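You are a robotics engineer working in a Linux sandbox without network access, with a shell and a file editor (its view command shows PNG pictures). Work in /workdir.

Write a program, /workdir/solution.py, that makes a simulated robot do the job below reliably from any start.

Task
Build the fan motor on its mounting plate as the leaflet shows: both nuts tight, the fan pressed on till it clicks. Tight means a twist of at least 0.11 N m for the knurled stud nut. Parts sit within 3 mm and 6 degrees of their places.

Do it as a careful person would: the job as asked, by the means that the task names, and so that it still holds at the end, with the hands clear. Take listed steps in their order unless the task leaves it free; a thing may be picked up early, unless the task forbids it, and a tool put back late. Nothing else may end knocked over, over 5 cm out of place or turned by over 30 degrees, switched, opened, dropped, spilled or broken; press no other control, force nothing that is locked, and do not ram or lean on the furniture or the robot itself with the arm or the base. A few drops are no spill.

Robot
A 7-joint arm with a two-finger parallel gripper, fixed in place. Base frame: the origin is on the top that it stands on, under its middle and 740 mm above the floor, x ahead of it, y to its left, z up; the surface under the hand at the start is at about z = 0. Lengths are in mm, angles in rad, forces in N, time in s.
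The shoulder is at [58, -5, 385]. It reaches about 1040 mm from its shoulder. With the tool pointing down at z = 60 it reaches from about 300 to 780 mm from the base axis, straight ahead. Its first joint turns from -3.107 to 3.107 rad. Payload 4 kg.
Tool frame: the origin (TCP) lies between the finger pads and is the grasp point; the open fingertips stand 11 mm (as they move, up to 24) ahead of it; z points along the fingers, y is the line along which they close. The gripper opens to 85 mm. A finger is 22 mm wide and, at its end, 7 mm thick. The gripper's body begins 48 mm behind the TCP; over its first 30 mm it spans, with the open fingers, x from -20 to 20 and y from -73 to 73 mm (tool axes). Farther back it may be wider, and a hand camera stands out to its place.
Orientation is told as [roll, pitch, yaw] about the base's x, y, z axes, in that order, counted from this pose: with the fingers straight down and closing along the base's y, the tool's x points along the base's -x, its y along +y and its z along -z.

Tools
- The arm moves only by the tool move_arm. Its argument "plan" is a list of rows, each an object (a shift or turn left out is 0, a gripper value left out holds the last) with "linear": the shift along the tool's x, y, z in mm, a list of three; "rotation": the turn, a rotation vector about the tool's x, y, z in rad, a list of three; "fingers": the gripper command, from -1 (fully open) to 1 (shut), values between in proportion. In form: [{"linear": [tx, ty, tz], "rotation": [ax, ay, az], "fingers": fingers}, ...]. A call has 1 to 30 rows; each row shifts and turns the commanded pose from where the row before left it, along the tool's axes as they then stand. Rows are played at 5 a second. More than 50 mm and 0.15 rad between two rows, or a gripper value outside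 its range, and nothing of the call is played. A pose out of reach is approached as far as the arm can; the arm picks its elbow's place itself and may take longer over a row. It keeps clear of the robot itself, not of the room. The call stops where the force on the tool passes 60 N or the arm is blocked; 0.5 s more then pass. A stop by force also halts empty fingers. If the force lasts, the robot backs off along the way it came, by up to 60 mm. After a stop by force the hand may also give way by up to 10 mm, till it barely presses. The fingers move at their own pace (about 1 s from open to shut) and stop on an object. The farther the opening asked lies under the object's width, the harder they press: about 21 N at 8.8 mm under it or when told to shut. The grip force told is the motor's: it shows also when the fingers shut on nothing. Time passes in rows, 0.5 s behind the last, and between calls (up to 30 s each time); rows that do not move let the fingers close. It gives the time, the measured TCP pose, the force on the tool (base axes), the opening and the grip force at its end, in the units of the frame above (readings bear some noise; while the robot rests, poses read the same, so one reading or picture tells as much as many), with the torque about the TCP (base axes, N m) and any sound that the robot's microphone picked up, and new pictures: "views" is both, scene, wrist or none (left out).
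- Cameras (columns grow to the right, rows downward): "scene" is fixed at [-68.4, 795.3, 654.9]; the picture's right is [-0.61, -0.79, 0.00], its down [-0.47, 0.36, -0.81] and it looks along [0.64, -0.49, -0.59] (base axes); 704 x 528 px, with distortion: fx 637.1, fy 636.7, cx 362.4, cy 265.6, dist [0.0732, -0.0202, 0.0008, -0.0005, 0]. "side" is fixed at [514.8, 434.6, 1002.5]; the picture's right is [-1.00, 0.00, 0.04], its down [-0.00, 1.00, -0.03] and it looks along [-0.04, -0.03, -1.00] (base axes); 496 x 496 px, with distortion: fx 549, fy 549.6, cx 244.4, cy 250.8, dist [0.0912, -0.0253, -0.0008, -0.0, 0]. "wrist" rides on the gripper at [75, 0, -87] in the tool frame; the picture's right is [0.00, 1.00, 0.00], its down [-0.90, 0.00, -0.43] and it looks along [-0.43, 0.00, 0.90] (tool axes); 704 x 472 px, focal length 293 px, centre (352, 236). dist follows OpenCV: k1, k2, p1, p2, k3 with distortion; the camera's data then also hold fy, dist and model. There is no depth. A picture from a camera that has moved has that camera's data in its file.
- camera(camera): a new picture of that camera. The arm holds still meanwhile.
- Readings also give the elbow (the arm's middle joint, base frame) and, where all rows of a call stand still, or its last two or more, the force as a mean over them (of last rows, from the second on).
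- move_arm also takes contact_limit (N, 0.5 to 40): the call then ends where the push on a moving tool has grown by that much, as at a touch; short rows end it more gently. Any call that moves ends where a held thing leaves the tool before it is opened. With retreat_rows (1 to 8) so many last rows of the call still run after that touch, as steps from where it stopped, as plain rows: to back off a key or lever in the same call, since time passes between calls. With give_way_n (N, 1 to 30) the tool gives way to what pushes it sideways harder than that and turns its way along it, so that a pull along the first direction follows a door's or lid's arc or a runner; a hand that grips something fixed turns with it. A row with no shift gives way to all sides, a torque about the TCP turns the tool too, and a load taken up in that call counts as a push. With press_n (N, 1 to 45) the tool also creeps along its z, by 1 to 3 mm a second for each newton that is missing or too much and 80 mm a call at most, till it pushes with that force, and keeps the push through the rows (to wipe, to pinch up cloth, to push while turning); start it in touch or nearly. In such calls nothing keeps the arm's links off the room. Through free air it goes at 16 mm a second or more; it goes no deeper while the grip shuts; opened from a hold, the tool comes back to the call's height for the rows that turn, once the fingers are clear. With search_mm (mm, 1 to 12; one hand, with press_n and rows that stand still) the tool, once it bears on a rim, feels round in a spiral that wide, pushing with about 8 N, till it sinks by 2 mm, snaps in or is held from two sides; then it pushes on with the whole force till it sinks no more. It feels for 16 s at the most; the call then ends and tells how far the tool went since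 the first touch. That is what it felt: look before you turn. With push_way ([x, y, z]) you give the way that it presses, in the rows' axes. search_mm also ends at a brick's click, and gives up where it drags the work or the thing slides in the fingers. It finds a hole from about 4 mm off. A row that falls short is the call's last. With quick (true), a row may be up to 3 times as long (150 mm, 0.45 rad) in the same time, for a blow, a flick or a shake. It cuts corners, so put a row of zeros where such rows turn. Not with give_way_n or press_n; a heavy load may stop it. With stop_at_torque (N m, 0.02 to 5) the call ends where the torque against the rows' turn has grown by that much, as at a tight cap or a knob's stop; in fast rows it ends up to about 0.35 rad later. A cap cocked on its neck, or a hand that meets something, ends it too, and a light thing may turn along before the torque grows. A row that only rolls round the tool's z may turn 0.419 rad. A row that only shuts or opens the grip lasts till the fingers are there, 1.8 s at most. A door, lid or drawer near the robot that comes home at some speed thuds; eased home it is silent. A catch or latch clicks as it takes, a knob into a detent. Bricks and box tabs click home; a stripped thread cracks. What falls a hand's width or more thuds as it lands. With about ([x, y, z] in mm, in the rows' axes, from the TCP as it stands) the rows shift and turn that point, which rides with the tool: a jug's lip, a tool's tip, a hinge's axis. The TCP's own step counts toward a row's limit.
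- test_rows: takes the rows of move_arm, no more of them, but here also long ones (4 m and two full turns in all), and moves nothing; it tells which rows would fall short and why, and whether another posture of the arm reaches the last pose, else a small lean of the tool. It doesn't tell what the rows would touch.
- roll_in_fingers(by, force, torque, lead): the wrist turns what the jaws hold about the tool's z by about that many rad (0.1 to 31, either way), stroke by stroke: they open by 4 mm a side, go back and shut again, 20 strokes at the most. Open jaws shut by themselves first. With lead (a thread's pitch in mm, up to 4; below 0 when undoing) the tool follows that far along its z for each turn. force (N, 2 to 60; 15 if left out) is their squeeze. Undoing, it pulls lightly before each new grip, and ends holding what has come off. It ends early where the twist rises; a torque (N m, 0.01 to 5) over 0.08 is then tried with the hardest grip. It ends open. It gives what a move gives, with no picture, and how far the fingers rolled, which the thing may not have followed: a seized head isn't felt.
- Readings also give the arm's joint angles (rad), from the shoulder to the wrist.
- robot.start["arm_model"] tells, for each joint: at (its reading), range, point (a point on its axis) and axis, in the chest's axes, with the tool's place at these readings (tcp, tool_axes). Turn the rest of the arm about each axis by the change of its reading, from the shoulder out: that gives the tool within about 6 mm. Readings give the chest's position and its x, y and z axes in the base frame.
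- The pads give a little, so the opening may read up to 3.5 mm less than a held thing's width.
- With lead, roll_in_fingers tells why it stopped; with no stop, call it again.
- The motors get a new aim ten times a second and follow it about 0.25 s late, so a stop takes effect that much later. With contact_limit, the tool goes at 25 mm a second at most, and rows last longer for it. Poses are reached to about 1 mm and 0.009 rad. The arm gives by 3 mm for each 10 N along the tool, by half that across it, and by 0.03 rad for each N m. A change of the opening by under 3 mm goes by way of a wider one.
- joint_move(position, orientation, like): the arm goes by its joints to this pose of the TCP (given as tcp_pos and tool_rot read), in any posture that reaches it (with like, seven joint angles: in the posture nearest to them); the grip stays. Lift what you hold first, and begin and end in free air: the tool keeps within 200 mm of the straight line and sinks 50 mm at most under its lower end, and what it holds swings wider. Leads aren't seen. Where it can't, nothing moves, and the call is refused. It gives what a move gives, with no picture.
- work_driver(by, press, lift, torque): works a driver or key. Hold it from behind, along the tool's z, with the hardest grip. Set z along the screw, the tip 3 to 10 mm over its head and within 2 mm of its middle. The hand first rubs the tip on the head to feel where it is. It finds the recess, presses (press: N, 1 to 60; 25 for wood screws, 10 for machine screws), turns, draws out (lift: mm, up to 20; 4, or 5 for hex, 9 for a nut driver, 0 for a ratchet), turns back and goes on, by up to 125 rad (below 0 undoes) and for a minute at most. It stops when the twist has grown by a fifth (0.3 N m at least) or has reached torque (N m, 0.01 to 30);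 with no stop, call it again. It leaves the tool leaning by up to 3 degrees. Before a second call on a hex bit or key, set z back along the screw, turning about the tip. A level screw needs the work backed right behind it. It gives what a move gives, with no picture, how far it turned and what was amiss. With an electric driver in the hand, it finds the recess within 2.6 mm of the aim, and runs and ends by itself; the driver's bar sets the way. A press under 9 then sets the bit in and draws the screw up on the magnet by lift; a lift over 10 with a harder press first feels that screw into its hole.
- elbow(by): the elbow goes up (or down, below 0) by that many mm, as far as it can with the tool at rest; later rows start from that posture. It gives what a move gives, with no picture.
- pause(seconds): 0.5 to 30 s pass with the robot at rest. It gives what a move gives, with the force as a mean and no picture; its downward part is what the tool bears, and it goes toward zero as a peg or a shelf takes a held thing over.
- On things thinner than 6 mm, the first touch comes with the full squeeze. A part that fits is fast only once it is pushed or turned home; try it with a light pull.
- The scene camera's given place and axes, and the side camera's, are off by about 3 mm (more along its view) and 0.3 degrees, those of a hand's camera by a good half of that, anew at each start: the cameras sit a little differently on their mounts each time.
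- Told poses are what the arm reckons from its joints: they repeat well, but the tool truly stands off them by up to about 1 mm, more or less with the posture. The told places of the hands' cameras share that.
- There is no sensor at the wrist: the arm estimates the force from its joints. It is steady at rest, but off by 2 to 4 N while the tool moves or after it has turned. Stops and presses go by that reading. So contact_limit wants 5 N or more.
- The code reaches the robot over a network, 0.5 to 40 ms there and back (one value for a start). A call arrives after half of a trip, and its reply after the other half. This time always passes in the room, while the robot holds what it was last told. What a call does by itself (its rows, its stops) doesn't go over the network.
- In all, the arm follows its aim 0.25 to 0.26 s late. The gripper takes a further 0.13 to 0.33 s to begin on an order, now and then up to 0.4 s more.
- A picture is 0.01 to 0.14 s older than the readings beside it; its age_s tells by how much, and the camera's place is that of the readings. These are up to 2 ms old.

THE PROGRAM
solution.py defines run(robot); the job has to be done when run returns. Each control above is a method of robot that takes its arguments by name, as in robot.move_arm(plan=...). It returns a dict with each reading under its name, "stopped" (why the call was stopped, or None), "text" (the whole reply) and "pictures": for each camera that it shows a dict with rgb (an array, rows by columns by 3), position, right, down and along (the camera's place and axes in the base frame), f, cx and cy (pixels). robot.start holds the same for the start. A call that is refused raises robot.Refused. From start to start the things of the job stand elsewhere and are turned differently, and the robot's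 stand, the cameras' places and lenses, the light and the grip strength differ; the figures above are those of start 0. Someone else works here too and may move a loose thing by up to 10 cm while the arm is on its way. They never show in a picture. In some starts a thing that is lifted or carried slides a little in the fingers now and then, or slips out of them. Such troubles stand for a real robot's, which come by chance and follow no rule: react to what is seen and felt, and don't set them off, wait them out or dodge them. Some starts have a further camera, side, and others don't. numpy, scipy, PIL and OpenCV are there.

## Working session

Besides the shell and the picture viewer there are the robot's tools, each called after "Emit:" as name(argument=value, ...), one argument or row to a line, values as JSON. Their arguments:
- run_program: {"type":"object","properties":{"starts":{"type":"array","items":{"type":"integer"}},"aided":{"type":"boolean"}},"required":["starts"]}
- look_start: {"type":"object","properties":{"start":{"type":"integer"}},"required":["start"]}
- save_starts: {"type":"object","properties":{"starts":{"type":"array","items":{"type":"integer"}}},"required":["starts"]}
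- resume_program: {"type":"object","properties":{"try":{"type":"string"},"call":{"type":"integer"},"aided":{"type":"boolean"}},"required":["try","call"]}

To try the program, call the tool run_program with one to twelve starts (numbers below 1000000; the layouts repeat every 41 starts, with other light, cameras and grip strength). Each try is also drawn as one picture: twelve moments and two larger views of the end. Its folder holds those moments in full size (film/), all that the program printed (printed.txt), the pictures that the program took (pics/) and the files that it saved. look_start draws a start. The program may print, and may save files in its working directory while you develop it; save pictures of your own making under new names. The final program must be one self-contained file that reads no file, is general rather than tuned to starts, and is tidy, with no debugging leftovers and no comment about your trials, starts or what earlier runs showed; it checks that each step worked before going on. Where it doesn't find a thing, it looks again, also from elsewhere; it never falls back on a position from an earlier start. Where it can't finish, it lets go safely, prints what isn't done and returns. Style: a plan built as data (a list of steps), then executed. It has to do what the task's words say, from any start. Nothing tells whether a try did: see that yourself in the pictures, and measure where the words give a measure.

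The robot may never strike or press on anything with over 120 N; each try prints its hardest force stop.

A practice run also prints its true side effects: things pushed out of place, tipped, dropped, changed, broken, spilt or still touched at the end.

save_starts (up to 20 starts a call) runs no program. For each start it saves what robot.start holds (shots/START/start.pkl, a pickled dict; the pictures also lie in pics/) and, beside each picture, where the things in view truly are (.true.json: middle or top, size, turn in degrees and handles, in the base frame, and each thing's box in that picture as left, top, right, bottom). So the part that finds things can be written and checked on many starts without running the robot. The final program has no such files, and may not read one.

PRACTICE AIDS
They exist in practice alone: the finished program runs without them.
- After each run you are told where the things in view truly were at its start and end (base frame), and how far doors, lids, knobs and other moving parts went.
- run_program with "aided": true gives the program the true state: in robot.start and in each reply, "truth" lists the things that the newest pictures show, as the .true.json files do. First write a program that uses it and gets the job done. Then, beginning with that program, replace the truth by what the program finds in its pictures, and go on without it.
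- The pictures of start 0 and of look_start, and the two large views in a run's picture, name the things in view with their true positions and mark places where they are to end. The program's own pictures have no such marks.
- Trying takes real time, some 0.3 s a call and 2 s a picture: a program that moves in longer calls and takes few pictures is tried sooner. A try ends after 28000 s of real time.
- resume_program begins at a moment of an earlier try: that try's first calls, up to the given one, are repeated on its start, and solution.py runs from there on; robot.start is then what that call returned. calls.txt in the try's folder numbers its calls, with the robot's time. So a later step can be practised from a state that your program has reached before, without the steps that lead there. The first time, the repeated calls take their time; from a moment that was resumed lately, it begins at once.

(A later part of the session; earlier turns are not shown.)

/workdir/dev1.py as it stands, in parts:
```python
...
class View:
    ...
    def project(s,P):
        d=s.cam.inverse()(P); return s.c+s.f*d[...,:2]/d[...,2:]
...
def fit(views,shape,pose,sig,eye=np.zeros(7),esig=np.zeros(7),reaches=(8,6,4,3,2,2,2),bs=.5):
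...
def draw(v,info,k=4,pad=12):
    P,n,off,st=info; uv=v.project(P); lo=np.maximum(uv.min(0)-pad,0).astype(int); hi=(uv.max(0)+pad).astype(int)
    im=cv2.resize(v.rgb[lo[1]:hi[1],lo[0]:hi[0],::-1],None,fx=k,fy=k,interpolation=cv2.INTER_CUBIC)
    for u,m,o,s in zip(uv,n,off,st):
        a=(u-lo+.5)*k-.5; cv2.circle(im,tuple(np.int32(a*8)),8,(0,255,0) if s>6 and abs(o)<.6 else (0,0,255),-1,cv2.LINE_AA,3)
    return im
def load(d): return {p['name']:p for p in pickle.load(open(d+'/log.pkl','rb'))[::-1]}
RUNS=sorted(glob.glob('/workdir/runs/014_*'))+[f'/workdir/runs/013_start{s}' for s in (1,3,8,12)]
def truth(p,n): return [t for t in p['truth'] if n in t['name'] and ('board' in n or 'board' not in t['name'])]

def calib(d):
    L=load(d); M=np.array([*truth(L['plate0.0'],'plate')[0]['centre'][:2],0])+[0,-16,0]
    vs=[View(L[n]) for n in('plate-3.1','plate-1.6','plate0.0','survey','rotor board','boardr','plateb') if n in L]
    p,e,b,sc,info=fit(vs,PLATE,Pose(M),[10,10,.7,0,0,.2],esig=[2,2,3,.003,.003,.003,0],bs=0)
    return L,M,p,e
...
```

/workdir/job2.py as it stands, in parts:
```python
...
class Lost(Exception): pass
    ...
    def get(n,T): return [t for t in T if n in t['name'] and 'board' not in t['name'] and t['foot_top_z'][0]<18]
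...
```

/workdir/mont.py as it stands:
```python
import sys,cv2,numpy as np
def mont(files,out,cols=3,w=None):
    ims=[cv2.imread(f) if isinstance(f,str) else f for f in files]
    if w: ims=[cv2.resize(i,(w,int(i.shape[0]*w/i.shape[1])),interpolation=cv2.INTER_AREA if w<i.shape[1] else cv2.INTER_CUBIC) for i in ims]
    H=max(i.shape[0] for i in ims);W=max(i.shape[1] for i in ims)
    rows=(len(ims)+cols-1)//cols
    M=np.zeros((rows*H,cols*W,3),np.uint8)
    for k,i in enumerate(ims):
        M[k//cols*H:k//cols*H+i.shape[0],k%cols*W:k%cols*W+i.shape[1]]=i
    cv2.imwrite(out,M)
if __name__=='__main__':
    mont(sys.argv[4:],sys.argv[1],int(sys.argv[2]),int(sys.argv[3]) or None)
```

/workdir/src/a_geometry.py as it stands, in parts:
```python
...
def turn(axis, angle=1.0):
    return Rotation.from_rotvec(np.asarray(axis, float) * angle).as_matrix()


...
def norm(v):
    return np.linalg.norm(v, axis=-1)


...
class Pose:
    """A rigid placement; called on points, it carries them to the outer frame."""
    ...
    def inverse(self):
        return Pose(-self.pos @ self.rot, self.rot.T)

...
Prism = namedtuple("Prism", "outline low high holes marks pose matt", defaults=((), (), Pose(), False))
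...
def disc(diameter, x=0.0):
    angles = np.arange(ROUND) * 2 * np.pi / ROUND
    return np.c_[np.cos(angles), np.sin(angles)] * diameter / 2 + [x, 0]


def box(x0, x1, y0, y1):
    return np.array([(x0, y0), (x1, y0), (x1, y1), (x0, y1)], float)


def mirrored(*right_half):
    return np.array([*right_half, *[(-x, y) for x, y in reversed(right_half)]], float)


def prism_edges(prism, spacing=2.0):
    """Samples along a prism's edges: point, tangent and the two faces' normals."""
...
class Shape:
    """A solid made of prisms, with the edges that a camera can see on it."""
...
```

View /workdir/v/a.png

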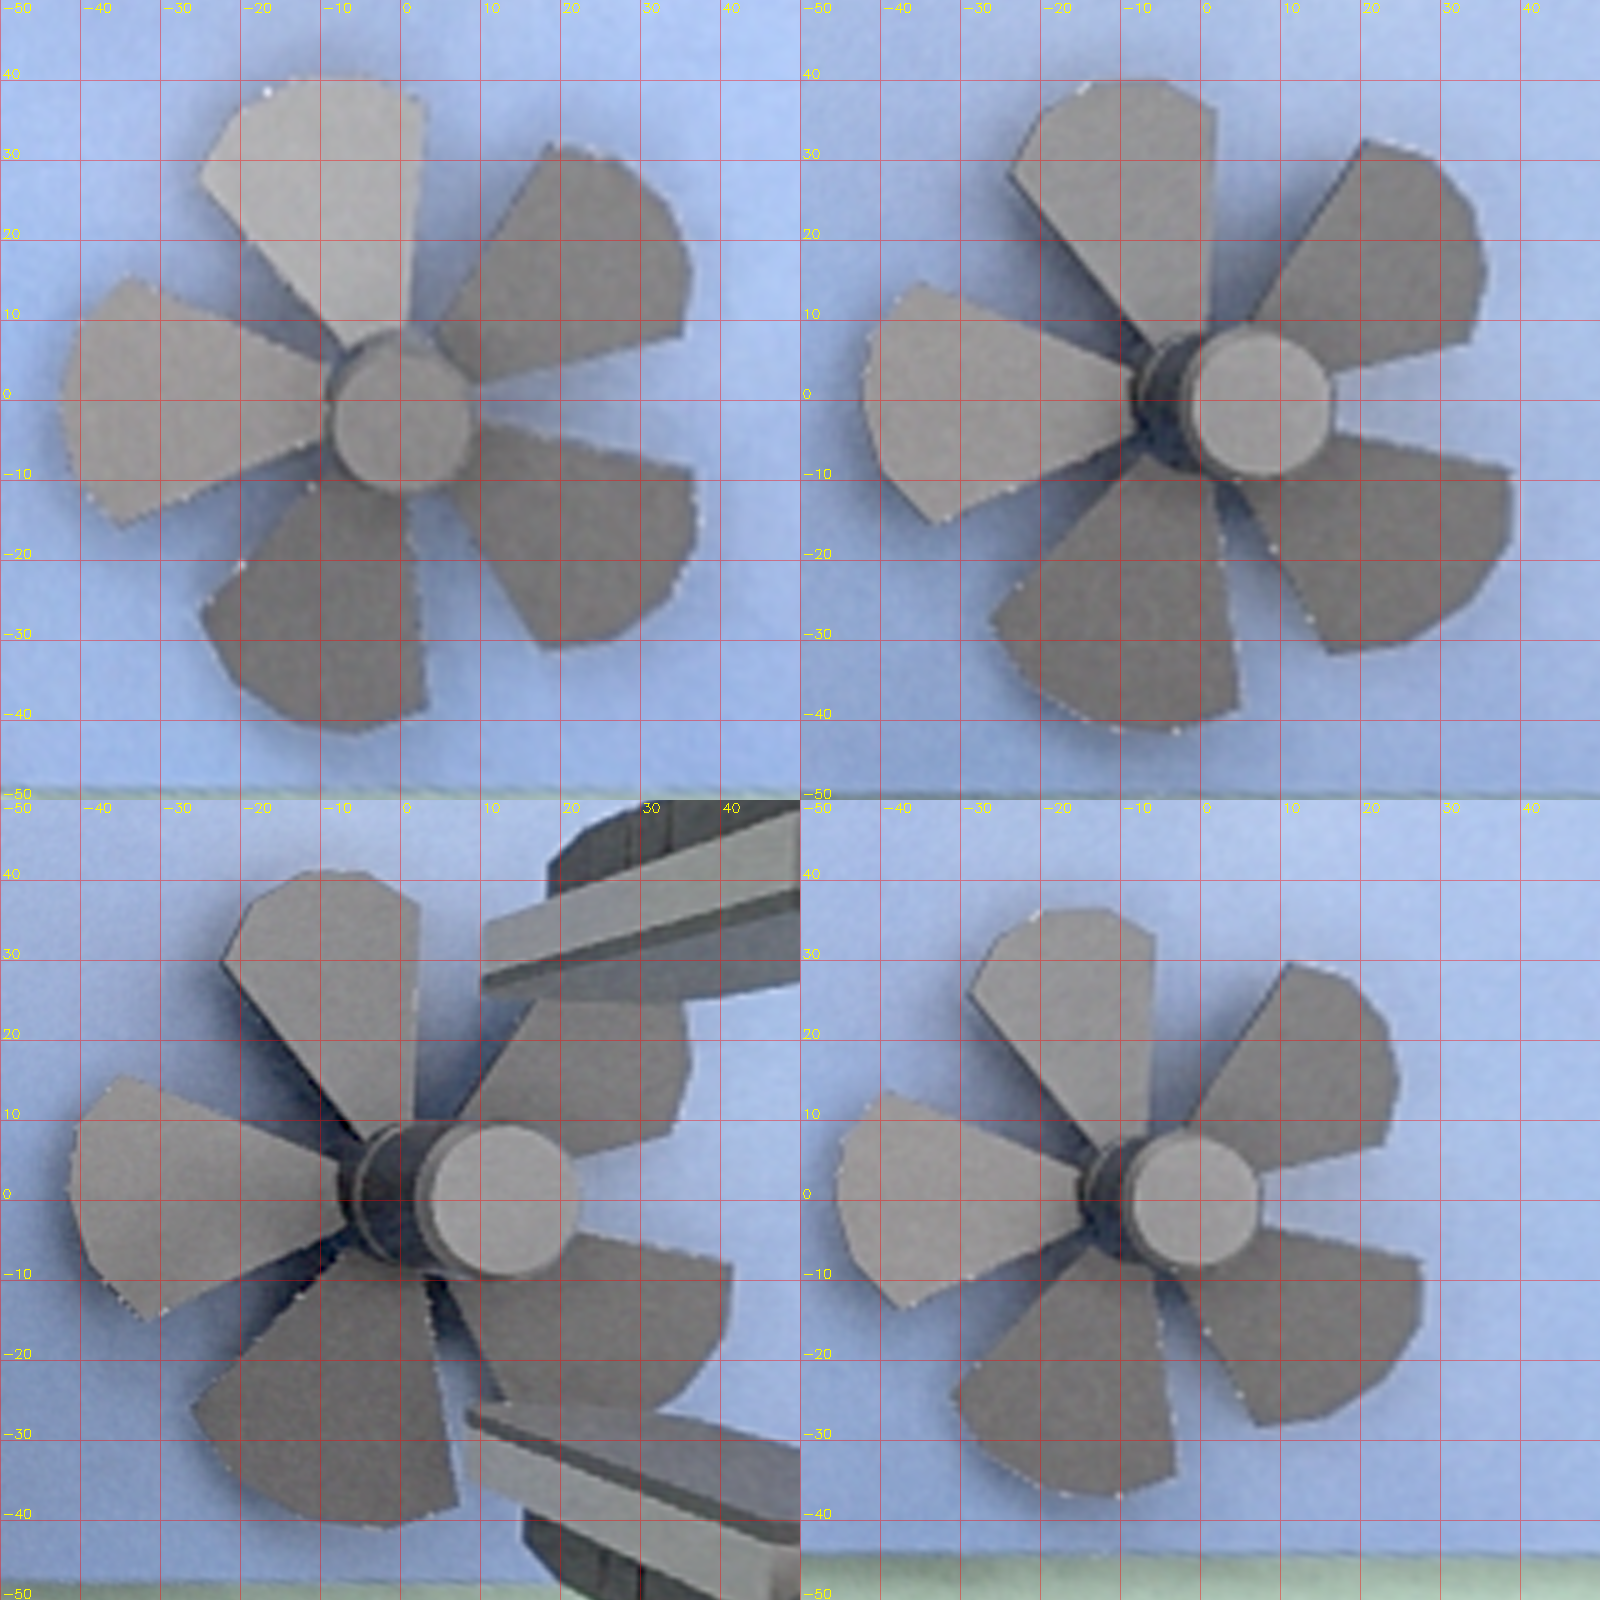

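```bash
cd /workdir && cat > t3.py <<'E'
from dev1 import *
import sys,os
from scipy.spatial import cKDTree
if not os.path.exists('cal.pkl'):
    pickle.dump({d:(lambda L,M,p,e:(M,p.pos,e))(*calib(d)) for d in RUNS},open('cal.pkl','wb'))
CAL=pickle.load(open('cal.pkl','rb'))
MK={
'bracket':(lambda g:[Prism(mirrored((g[0],-g[1]),(g[2],-g[3]),(g[2],g[3]),(g[0],g[1])),0,8,[disc(g[4],-29),disc(g[4],29),disc(g[5])],[disc(g[6])])],[8,12,37,6,6.5,7.5,14.5]),
'spacer':(lambda g:[Prism(disc(g[0]),0,14,[disc(g[1])])],[13,7]),
'nut':(lambda g:[Prism(disc(g[0]),0,12,[disc(g[1])])],[16,6.5]),
'frame':(lambda g:[Prism(mirrored((g[0],g[1]),(g[2],g[3]),(g[2],g[4]),(g[5],g[4]),(g[5],g[6]),(g[7],g[6]),(g[7],g[8]),(g[5],g[8]),(g[5],g[9])),0,18,[disc(g[10],-29),disc(g[10],29),disc(g[11])])],[31,-22.3,36,-17.3,53.7,23.8,47.8,28.2,35.5,20,6.5,32.5]),
'coil':(lambda g:[Prism(box(g[0],g[1],-g[2],g[2]),0,32),Prism(box(-g[1],-g[0],-g[2],g[2]),0,32),Prism(box(-g[3],g[3],-g[4],g[4]),7,g[5]),Prism(box(-20,20,-g[6],g[6]),32-g[7],g[7])],[20,22,13,27.8,5.8,25,12,28]),
'rotor':(lambda g:[Prism(disc(g[0]),0,106),Prism(disc(g[1]),14,g[2]),Prism(disc(g[3]),24,g[4])],[5.5,12,59,30,49]),
'fan':(lambda g:[Prism(disc(g[0]),0,26),*[Prism(np.array([(8,-g[1]),(g[2],-g[3]),(g[4],-g[5]),(g[6],0),(g[4],g[5]),(g[2],g[3]),(8,g[1])]),-.6,.6,pose=Pose(g[7]*Z,turn(Z,k*2*np.pi/5+np.pi)@turn(X,g[8]/10))) for k in range(5)]],[16,4.7,34,15.7,40,10,42,5.5,3]),
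}
ims=[]
for name in sys.argv[1:]:
  mk,g=MK[name]; g=np.array(g,float); data=[]
  for d in RUNS:
    L=load(d); M,pp,e=CAL[d]
    for k in range(12):
        if f'{k}{name}_shut' not in L: continue
        sh=L[f'{k}{name}_shut']; t=min(truth(L[f'{k}{name}_lo'],name),key=lambda t:norm(t['centre']-sh['tcp']))
        R=turn(Z,np.radians(t['yaw']+180)); c=np.array([*t['centre'][:2],t['foot_top_z'][0]])+R@{'fan':[2,0,0],'frame':[0,-15.7,0]}.get(name,[0,0,0])+pp-M
        data.append((Pose(c,R),e,[View(L[f'{k}{name}_{s}']) for s in('hi','lo')]))
  for it in range(3):
    S=Shape(*mk(g)); E=lambda g:np.concatenate([prism_edges(p) for p in mk(g)])[:,0]; E0=E(g); D=np.stack([(E(g+1e-6*v)-E0)/1e-6 for v in np.eye(len(g))],2); T=cKDTree(E0)
    A=[];R=[];out=[]
    for p0,e,vs in data:
        p,_,b,sc,info=fit(vs,S,p0,[5,5,5,0,0,0 if name in('spacer','nut','rotor') else .1],eye=e,bs=0,reaches=(5,4,3,2,2))
        out.append(np.r_[p.pos-p0.pos,(p.yaw-p0.yaw)*57.3,sc])
        p,_,b,sc,info=fit(vs,S,p0,[5,5,0,0,0,0 if name in('spacer','nut','rotor') else .1],eye=e,bs=0,reaches=(5,4,3,2,2))
        out[-1]=np.r_[out[-1],(p.pos-p0.pos)[:2],sc]
        for v,(P,n,off,st) in zip(vs,info):
            dd=v.cam.inverse()(P); gg=(v.f/dd[:,2:]*np.c_[n,-(n*dd[:,:2]).sum(1)/dd[:,2]])@v.cam.rot.T@p.rot
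            w=np.sqrt(st**2/(st**2+100)/(1+(off/1.)**2)); A.append(np.einsum('ni,nik->nk',gg,D[T.query(p.inverse()(P))[1]])*w[:,None]); R.append(off*w)
    A=np.concatenate(A);R=np.concatenate(R); g=g+np.linalg.solve(A.T@A+np.eye(len(g))*20,A.T@R); print(name,g); print('     ',np.mean(out,0),np.std(out,0))
  ims+=[draw(v,i,k=int(np.clip(560/(np.ptp(v.project(i[0]),axis=0).max()+24),2,10))) for v,i in zip(vs,info)]
mont(ims,f'v/a{len(sys.argv)}.png',4)
E
python t3.py spacer; python t3.py bracket nut frame > /tmp/o1 & python t3.py coil rotor fan nut; wait; cat /tmp/o1
```

```text
spacer [12.81  6.37]
      [-0.02  0.02  0.12  0.    0.67  0.05  0.01  0.65] [0.7  0.41 0.95 0.   0.06 0.38 0.41 0.06]
spacer [12.77  6.23]
      [-0.53  0.02  1.09  0.    0.82  0.05  0.02  0.78] [0.75 0.42 1.06 0.   0.06 0.37 0.43 0.09]
spacer [12.77  6.18]
      [-0.62  0.03  1.23  0.    0.83  0.04  0.03  0.78] [0.77 0.42 1.09 0.   0.07 0.38 0.43 0.09]
bracket [ 8.07 12.26 37.18  6.17  6.23  7.25 14.74]
      [-0.91 -0.01  1.91  0.02  0.72  0.12  0.02  0.59] [0.51 0.43 0.99 0.34 0.12 0.41 0.34 0.11]
bracket [ 8.05 12.3  37.24  6.2   6.05  7.12 14.81]
      [-0.32 -0.    0.86  0.02  0.75  0.14  0.    0.71] [0.42 0.37 0.79 0.34 0.12 0.45 0.34 0.13]
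bracket [ 8.07 12.31 37.25  6.2   5.91  7.03 14.83]
      [-0.21 -0.01  0.61  0.01  0.74  0.12  0.01  0.72] [0.42 0.36 0.8  0.34 0.11 0.46 0.34 0.12]
nut [15.59  6.31]
      [ 0.11 -0.   -0.15  0.    0.72  0.04  0.    0.71] [0.49 0.41 0.78 0.   0.07 0.41 0.42 0.06]
nut [15.53  6.26]
      [-0.47  0.01  0.94  0.    0.84  0.06  0.01  0.81] [0.5  0.43 0.8  0.   0.08 0.41 0.44 0.09]
nut [15.51  6.24]
      [-0.56  0.01  1.11  0.    0.85  0.05  0.02  0.81] [0.5  0.43 0.8  0.   0.08 0.41 0.44 0.09]
frame [ 31.09 -22.4   36.16 -17.31  54.16  23.9   48.1   28.2   35.76  20.05   6.11  32.11]
      [-0.43 -0.12  0.7  -0.    0.7  -0.15 -0.1   0.64] [0.49 0.47 0.43 0.31 0.11 0.48 0.46 0.09]
frame [ 31.14 -22.42  36.21 -17.23  54.25  23.95  48.2   28.23  35.82  20.05   5.92  31.97]
      [-0.22 -0.11  0.19 -0.02  0.74 -0.15 -0.1   0.72] [0.47 0.47 0.41 0.3  0.11 0.47 0.46 0.11]
frame [ 31.17 -22.43  36.23 -17.19  54.27  23.96  48.22  28.24  35.83  20.05   5.83  31.91]
      [-0.16 -0.1   0.04 -0.04  0.74 -0.14 -0.09  0.73] [0.47 0.47 0.41 0.29 0.11 0.46 0.46 0.11]Traceback (most recent call last):
  File "/workdir/t3.py", line 27, in <module>
    S=Shape(*mk(g)); E=lambda g:np.concatenate([prism_edges(p) for p in mk(g)])[:,0]; E0=E(g); D=np.stack([(E(g+1e-6*v)-E0)/1e-6 for v in np.eye(len(g))],2); T=cKDTree(E0)
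                                                                                                            ~~~~~~~~~~~^~~
ValueError: operands could not be broadcast together with shapes (566,3) (570,3) 
```

View /workdir/v/a5.png

```text
The path /workdir/v/a5.png does not exist. Please provide a valid path.
```

```bash
cd /workdir && sed -i 's/g=np.array(g,float); data/g=np.array(g,float)+np.random.RandomState(0).rand(len(g))*.01; data/' t3.py && python t3.py coil rotor fan nut
```

```text
coil [20.1  22.05 13.05 27.95  5.87 24.88 11.76 28.06]
      [-0.65  0.17  0.79 -0.01  0.66 -0.26  0.2   0.63] [0.53 0.3  0.64 0.33 0.07 0.36 0.29 0.08]
coil [20.14 22.07 13.06 27.99  5.89 24.8  11.61 28.13]
      [-0.44  0.11  0.48 -0.    0.7  -0.2   0.13  0.68] [0.52 0.3  0.66 0.4  0.1  0.34 0.3  0.1 ]
coil [20.16 22.08 13.06 28.01  5.89 24.76 11.5  28.23]
      [-0.37  0.06  0.4  -0.08  0.71 -0.16  0.07  0.68] [0.53 0.31 0.71 0.47 0.1  0.34 0.31 0.1 ]
rotor [ 4.94 11.98 58.87 28.89 48.19]
      [  4.71   0.13 -10.34   0.     0.51   0.07   0.04   0.28] [0.5  0.36 0.87 0.   0.03 0.24 0.24 0.07]
rotor [ 4.43 11.98 58.59 27.78 48.33]
      [ 2.78  0.15 -5.52  0.    0.7   0.33  0.13  0.49] [0.45 0.4  0.78 0.   0.04 0.31 0.38 0.05]
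rotor [ 4.33 11.98 58.42 27.66 48.35]
      [ 0.47  0.14 -0.27  0.    0.89  0.35  0.13  0.88] [0.32 0.41 0.44 0.   0.03 0.35 0.41 0.03]
fan [15.98  4.3  34.15 15.9  40.01  9.72 42.24  5.72  3.11]
      [-0.1  -0.09  0.96  0.02  0.66  0.33 -0.11  0.63] [0.19 0.38 0.29 0.32 0.06 0.19 0.37 0.06]
fan [15.97  4.14 34.17 15.97 40.04  9.53 42.28  5.84  3.14]
      [ 0.   -0.09  0.66  0.02  0.71  0.3  -0.11  0.7 ] [0.23 0.38 0.31 0.32 0.08 0.19 0.37 0.09]
fan [15.96  4.09 34.19 15.99 40.14  9.3  42.24  5.94  3.15]
      [-0.01 -0.08  0.58  0.05  0.73  0.26 -0.1   0.71] [0.24 0.38 0.33 0.31 0.09 0.2  0.37 0.1 ]
nut [15.59  6.31]
      [ 0.12 -0.   -0.17  0.    0.72  0.04  0.    0.71] [0.49 0.41 0.79 0.   0.07 0.41 0.41 0.06]
nut [15.53  6.26]
      [-0.47  0.01  0.93  0.    0.84  0.06  0.01  0.81] [0.5  0.43 0.8  0.   0.08 0.41 0.44 0.09]
nut [15.51  6.24]
      [-0.56  0.01  1.11  0.    0.85  0.05  0.02  0.81] [0.5  0.43 0.8  0.   0.08 0.41 0.44 0.09]
```

View /workdir/v/a5.png

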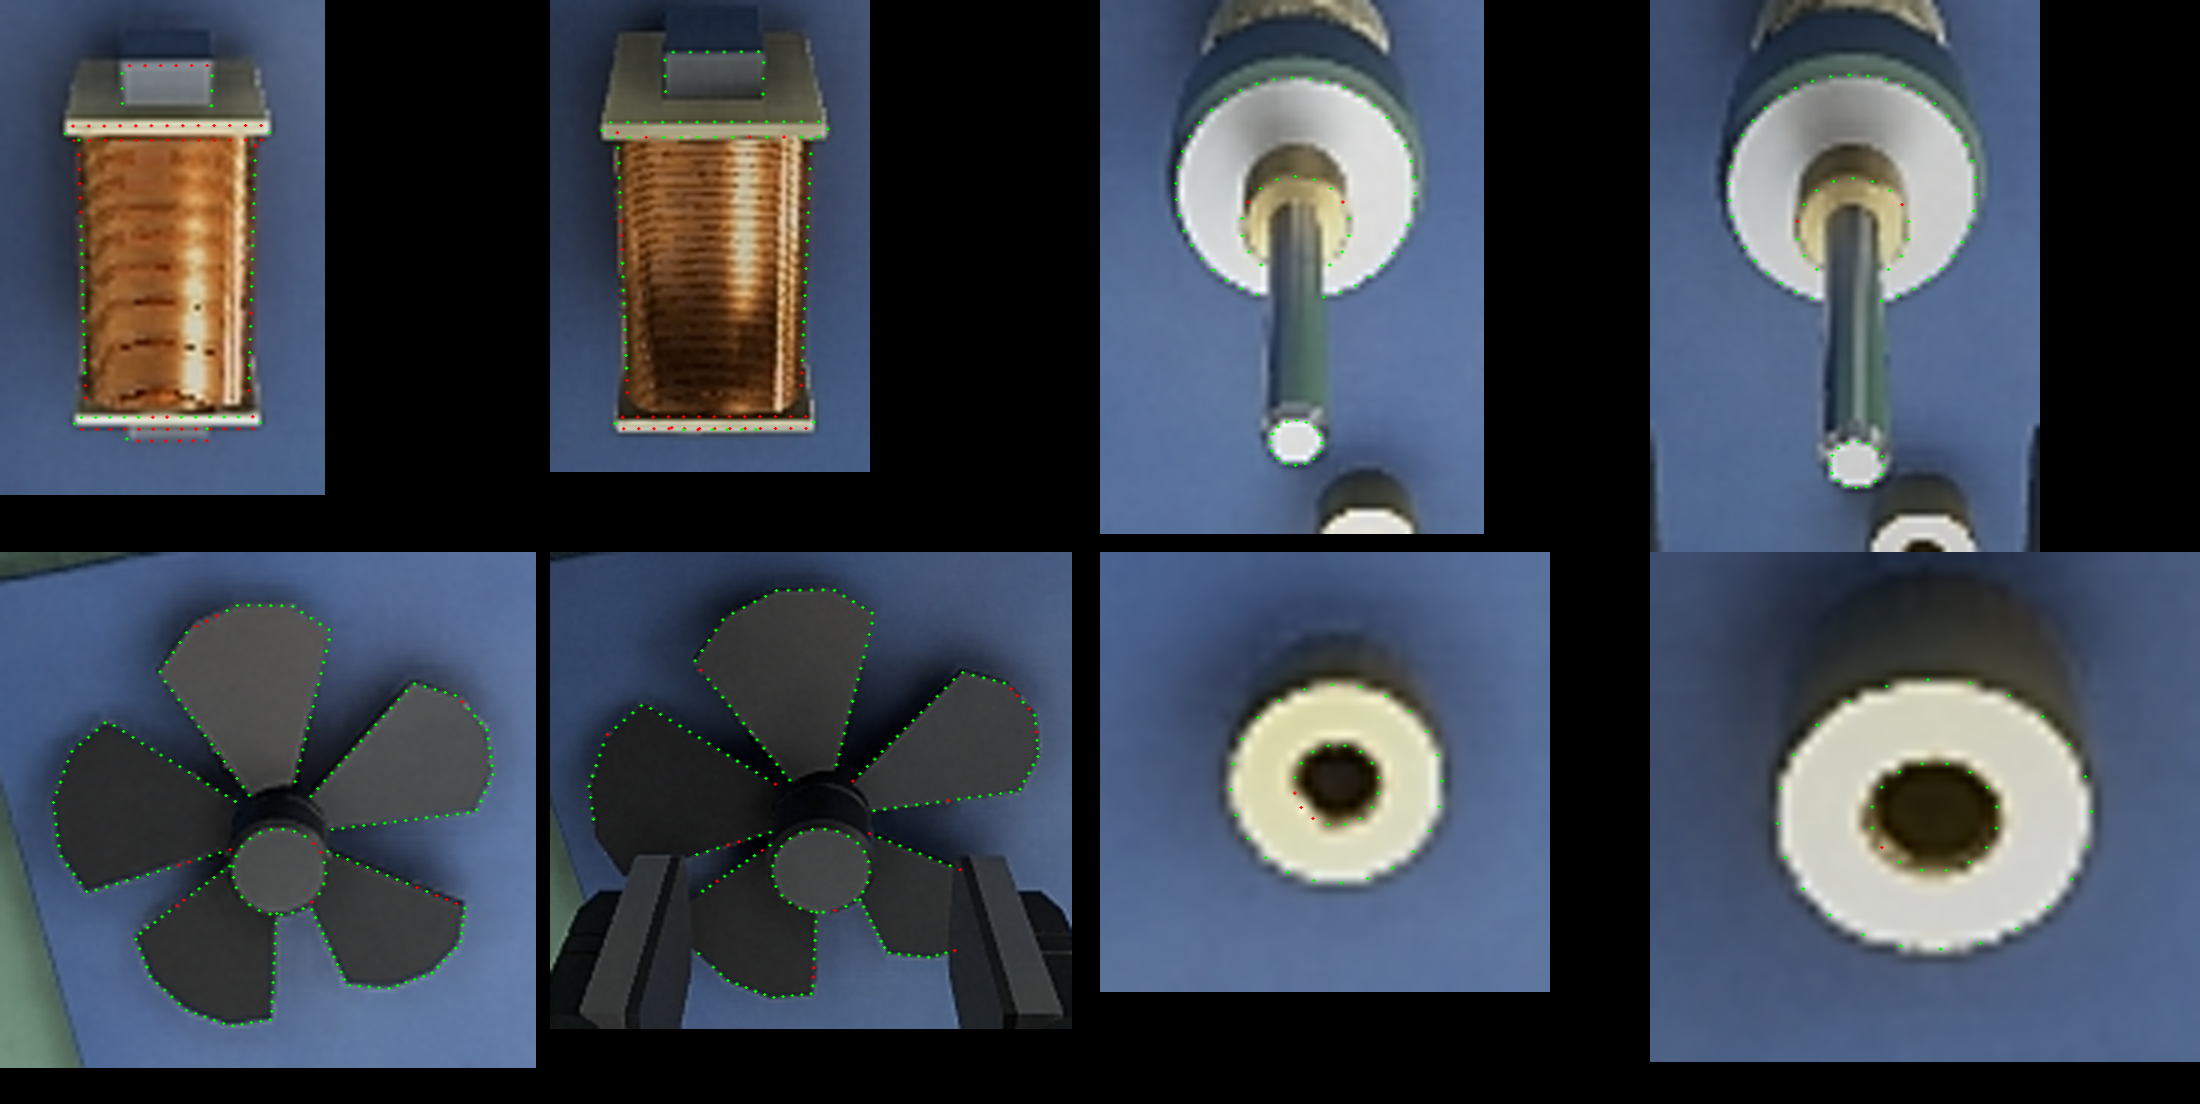

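```bash
cd /workdir
python - <<'E'
from dev1 import *
L=pickle.load(open('runs/014_start14/log.pkl','rb'))
last=None
for p in L:
    t=truth(p,'fan')
    if t: 
        if t[0]['centre']!=last: print(p['name'],t[0]['centre'],'prev',prev if last else '')
        last=t[0]['centre']; prev=p['name']
for s in (9,11,2,13,6):
  L=pickle.load(open(f'runs/014_start{s}/log.pkl','rb'))
  print(s,[(p['name'][-3:],[(t['centre'][2],t['yaw']) for t in truth(p,'nut') if abs(t['centre'][0]-p['tcp'][0])<10]) for p in L if '_s' in p['name'] and 'shut' not in p['name']])
L=pickle.load(open(f'runs/014_start9/log.pkl','rb'))
for p in L:
    if '9nut_s' in p['name']: print(p['name'],p['tcp'],np.array(p['q']),[(t['centre'],t['yaw']) for t in truth(p,'plate')],[(t['centre'],t['yaw']) for t in truth(p,'nut') if t['centre'][2]>50])
mont([p['rgb'][150:400,227:477,::-1] for p in L if '9nut_s' in p['name']][1:],'v/a.png',4,400)
E
sed -n '300,325p' runs/014_start9/calls.txt
```

```text
survey [166.0, 319.0, 21.0] prev 
1spacer_lo [204.0, 351.0, 21.0] prev 1spacer_hi
9nut_shut [211.0, 360.0, 36.0] prev 9nut_lo
9nut_up [204.0, 353.0, 21.0] prev 9nut_shut
9 [('s20', [(95.0, 79.0)]), ('s22', [(95.0, -81.0)]), ('s24', [(94.0, 109.0)]), ('s26', [(94.0, 12.0)]), ('s28', [(94.0, -125.0)]), ('s30', [(94.0, 150.0)]), ('s32', [(94.0, 148.0)]), ('s34', [(94.0, 147.0)])]
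11 [('s20', [(95.0, -162.0)]), ('s22', [(95.0, 86.0)]), ('s24', [(95.0, -95.0)]), ('s26', [(94.0, 86.0)]), ('s20', [(95.0, 148.0)]), ('s22', [(94.0, -34.0)]), ('s24', [(94.0, -177.0)]), ('s26', [(94.0, 179.0)])]
2 [('s20', [(95.0, 133.0)]), ('s22', [(94.0, -49.0)]), ('s24', [(94.0, 154.0)]), ('s26', [(94.0, 151.0)]), ('s28', [(94.0, 149.0)]), ('s20', [(95.0, 132.0)]), ('s22', [(94.0, -49.0)]), ('s24', [(94.0, 152.0)]), ('s26', [(94.0, 149.0)]), ('s28', [(94.0, 148.0)])]
13 [('s20', [(95.0, 128.0)]), ('s22', [(94.0, -53.0)]), ('s24', [(94.0, 153.0)]), ('s26', [(94.0, 150.0)]), ('s28', [(94.0, 149.0)]), ('s20', [(95.0, -55.0)]), ('s22', [(95.0, 125.0)]), ('s24', [(94.0, -52.0)]), ('s26', [(94.0, 151.0)]), ('s28', [(94.0, 147.0)])]
6 [('s20', [(95.0, 138.0)]), ('s22', [(94.0, -43.0)]), ('s24', [(94.0, 164.0)]), ('s26', [(94.0, 161.0)]), ('s28', [(94.0, 160.0)]), ('s30', [(94.0, 159.0)])]
9nut_shut [257.4 347.5  35.4] [ 0.66  1.   -0.57  2.    1.16  0.52  1.04] [([440.0, 320.0, 52.0], 180.0)] []
9nut_s20 [467.6 308.3 116.6] [ 0.48  0.85 -0.26  1.61  0.29  0.71  1.46] [([441.0, 321.0, 52.0], -179.0)] [([470.0, 306.0, 95.0], 79.0)]
9nut_s22 [468.4 303.2 116.1] [ 0.51  0.85 -0.21  1.62  0.25  0.71  1.51] [([444.0, 317.0, 52.0], 177.0)] [([472.0, 300.0, 95.0], -81.0)]
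9nut_s24 [470.8 300.5 116.4] [ 0.51  0.85 -0.21  1.62  0.25  0.71  1.51] [([444.0, 317.0, 52.0], 177.0)] [([472.0, 300.0, 94.0], 109.0)]
9nut_s26 [469.2 307.4 115.3] [ 0.48  0.85 -0.25  1.61  0.29  0.7   1.46] [([444.0, 321.0, 52.0], 180.0)] [([473.0, 304.0, 94.0], 12.0)]
9nut_s28 [468.  306.5 116.2] [ 0.48  0.85 -0.27  1.62  0.3   0.7   1.46] [([443.0, 320.0, 52.0], 179.0)] [([472.0, 303.0, 94.0], -125.0)]
9nut_s30 [467.7 303.2 116.2] [ 0.49  0.84 -0.23  1.63  0.27  0.69  1.48] [([444.0, 318.0, 52.0], 177.0)] [([472.0, 300.0, 94.0], 150.0)]
9nut_s32 [473.3 301.2 116.7] [ 0.51  0.85 -0.21  1.61  0.26  0.72  1.55] [([444.0, 318.0, 52.0], 177.0)] [([472.0, 300.0, 94.0], 148.0)]
9nut_s34 [472.  299.2 116.5] [ 0.52  0.84 -0.19  1.62  0.24  0.7   1.57] [([444.0, 318.0, 52.0], 177.0)] [([472.0, 300.0, 94.0], 147.0)]
300 328.6 s move_arm
301 330.4 s move_arm
302 331.7 s move_arm
303 333.4 s move_arm
304 334.3 s move_arm
305 335.9 s move_arm
306 337.0 s move_arm
307 338.7 s move_arm
308 339.8 s move_arm
309 342.2 s move_arm
310 343.5 s move_arm
311 345.2 s move_arm
312 347.6 s move_arm
313 349.2 s move_arm
314 350.6 s move_arm
315 352.2 s move_arm
316 354.1 s move_arm
317 355.7 s move_arm
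318 356.9 s move_arm
319 358.5 s move_arm
320 360.3 s move_arm
321 362.0 s move_arm
322 363.3 s move_arm
323 365.0 s move_arm
324 366.5 s move_arm
325 368.9 s move_arm
```

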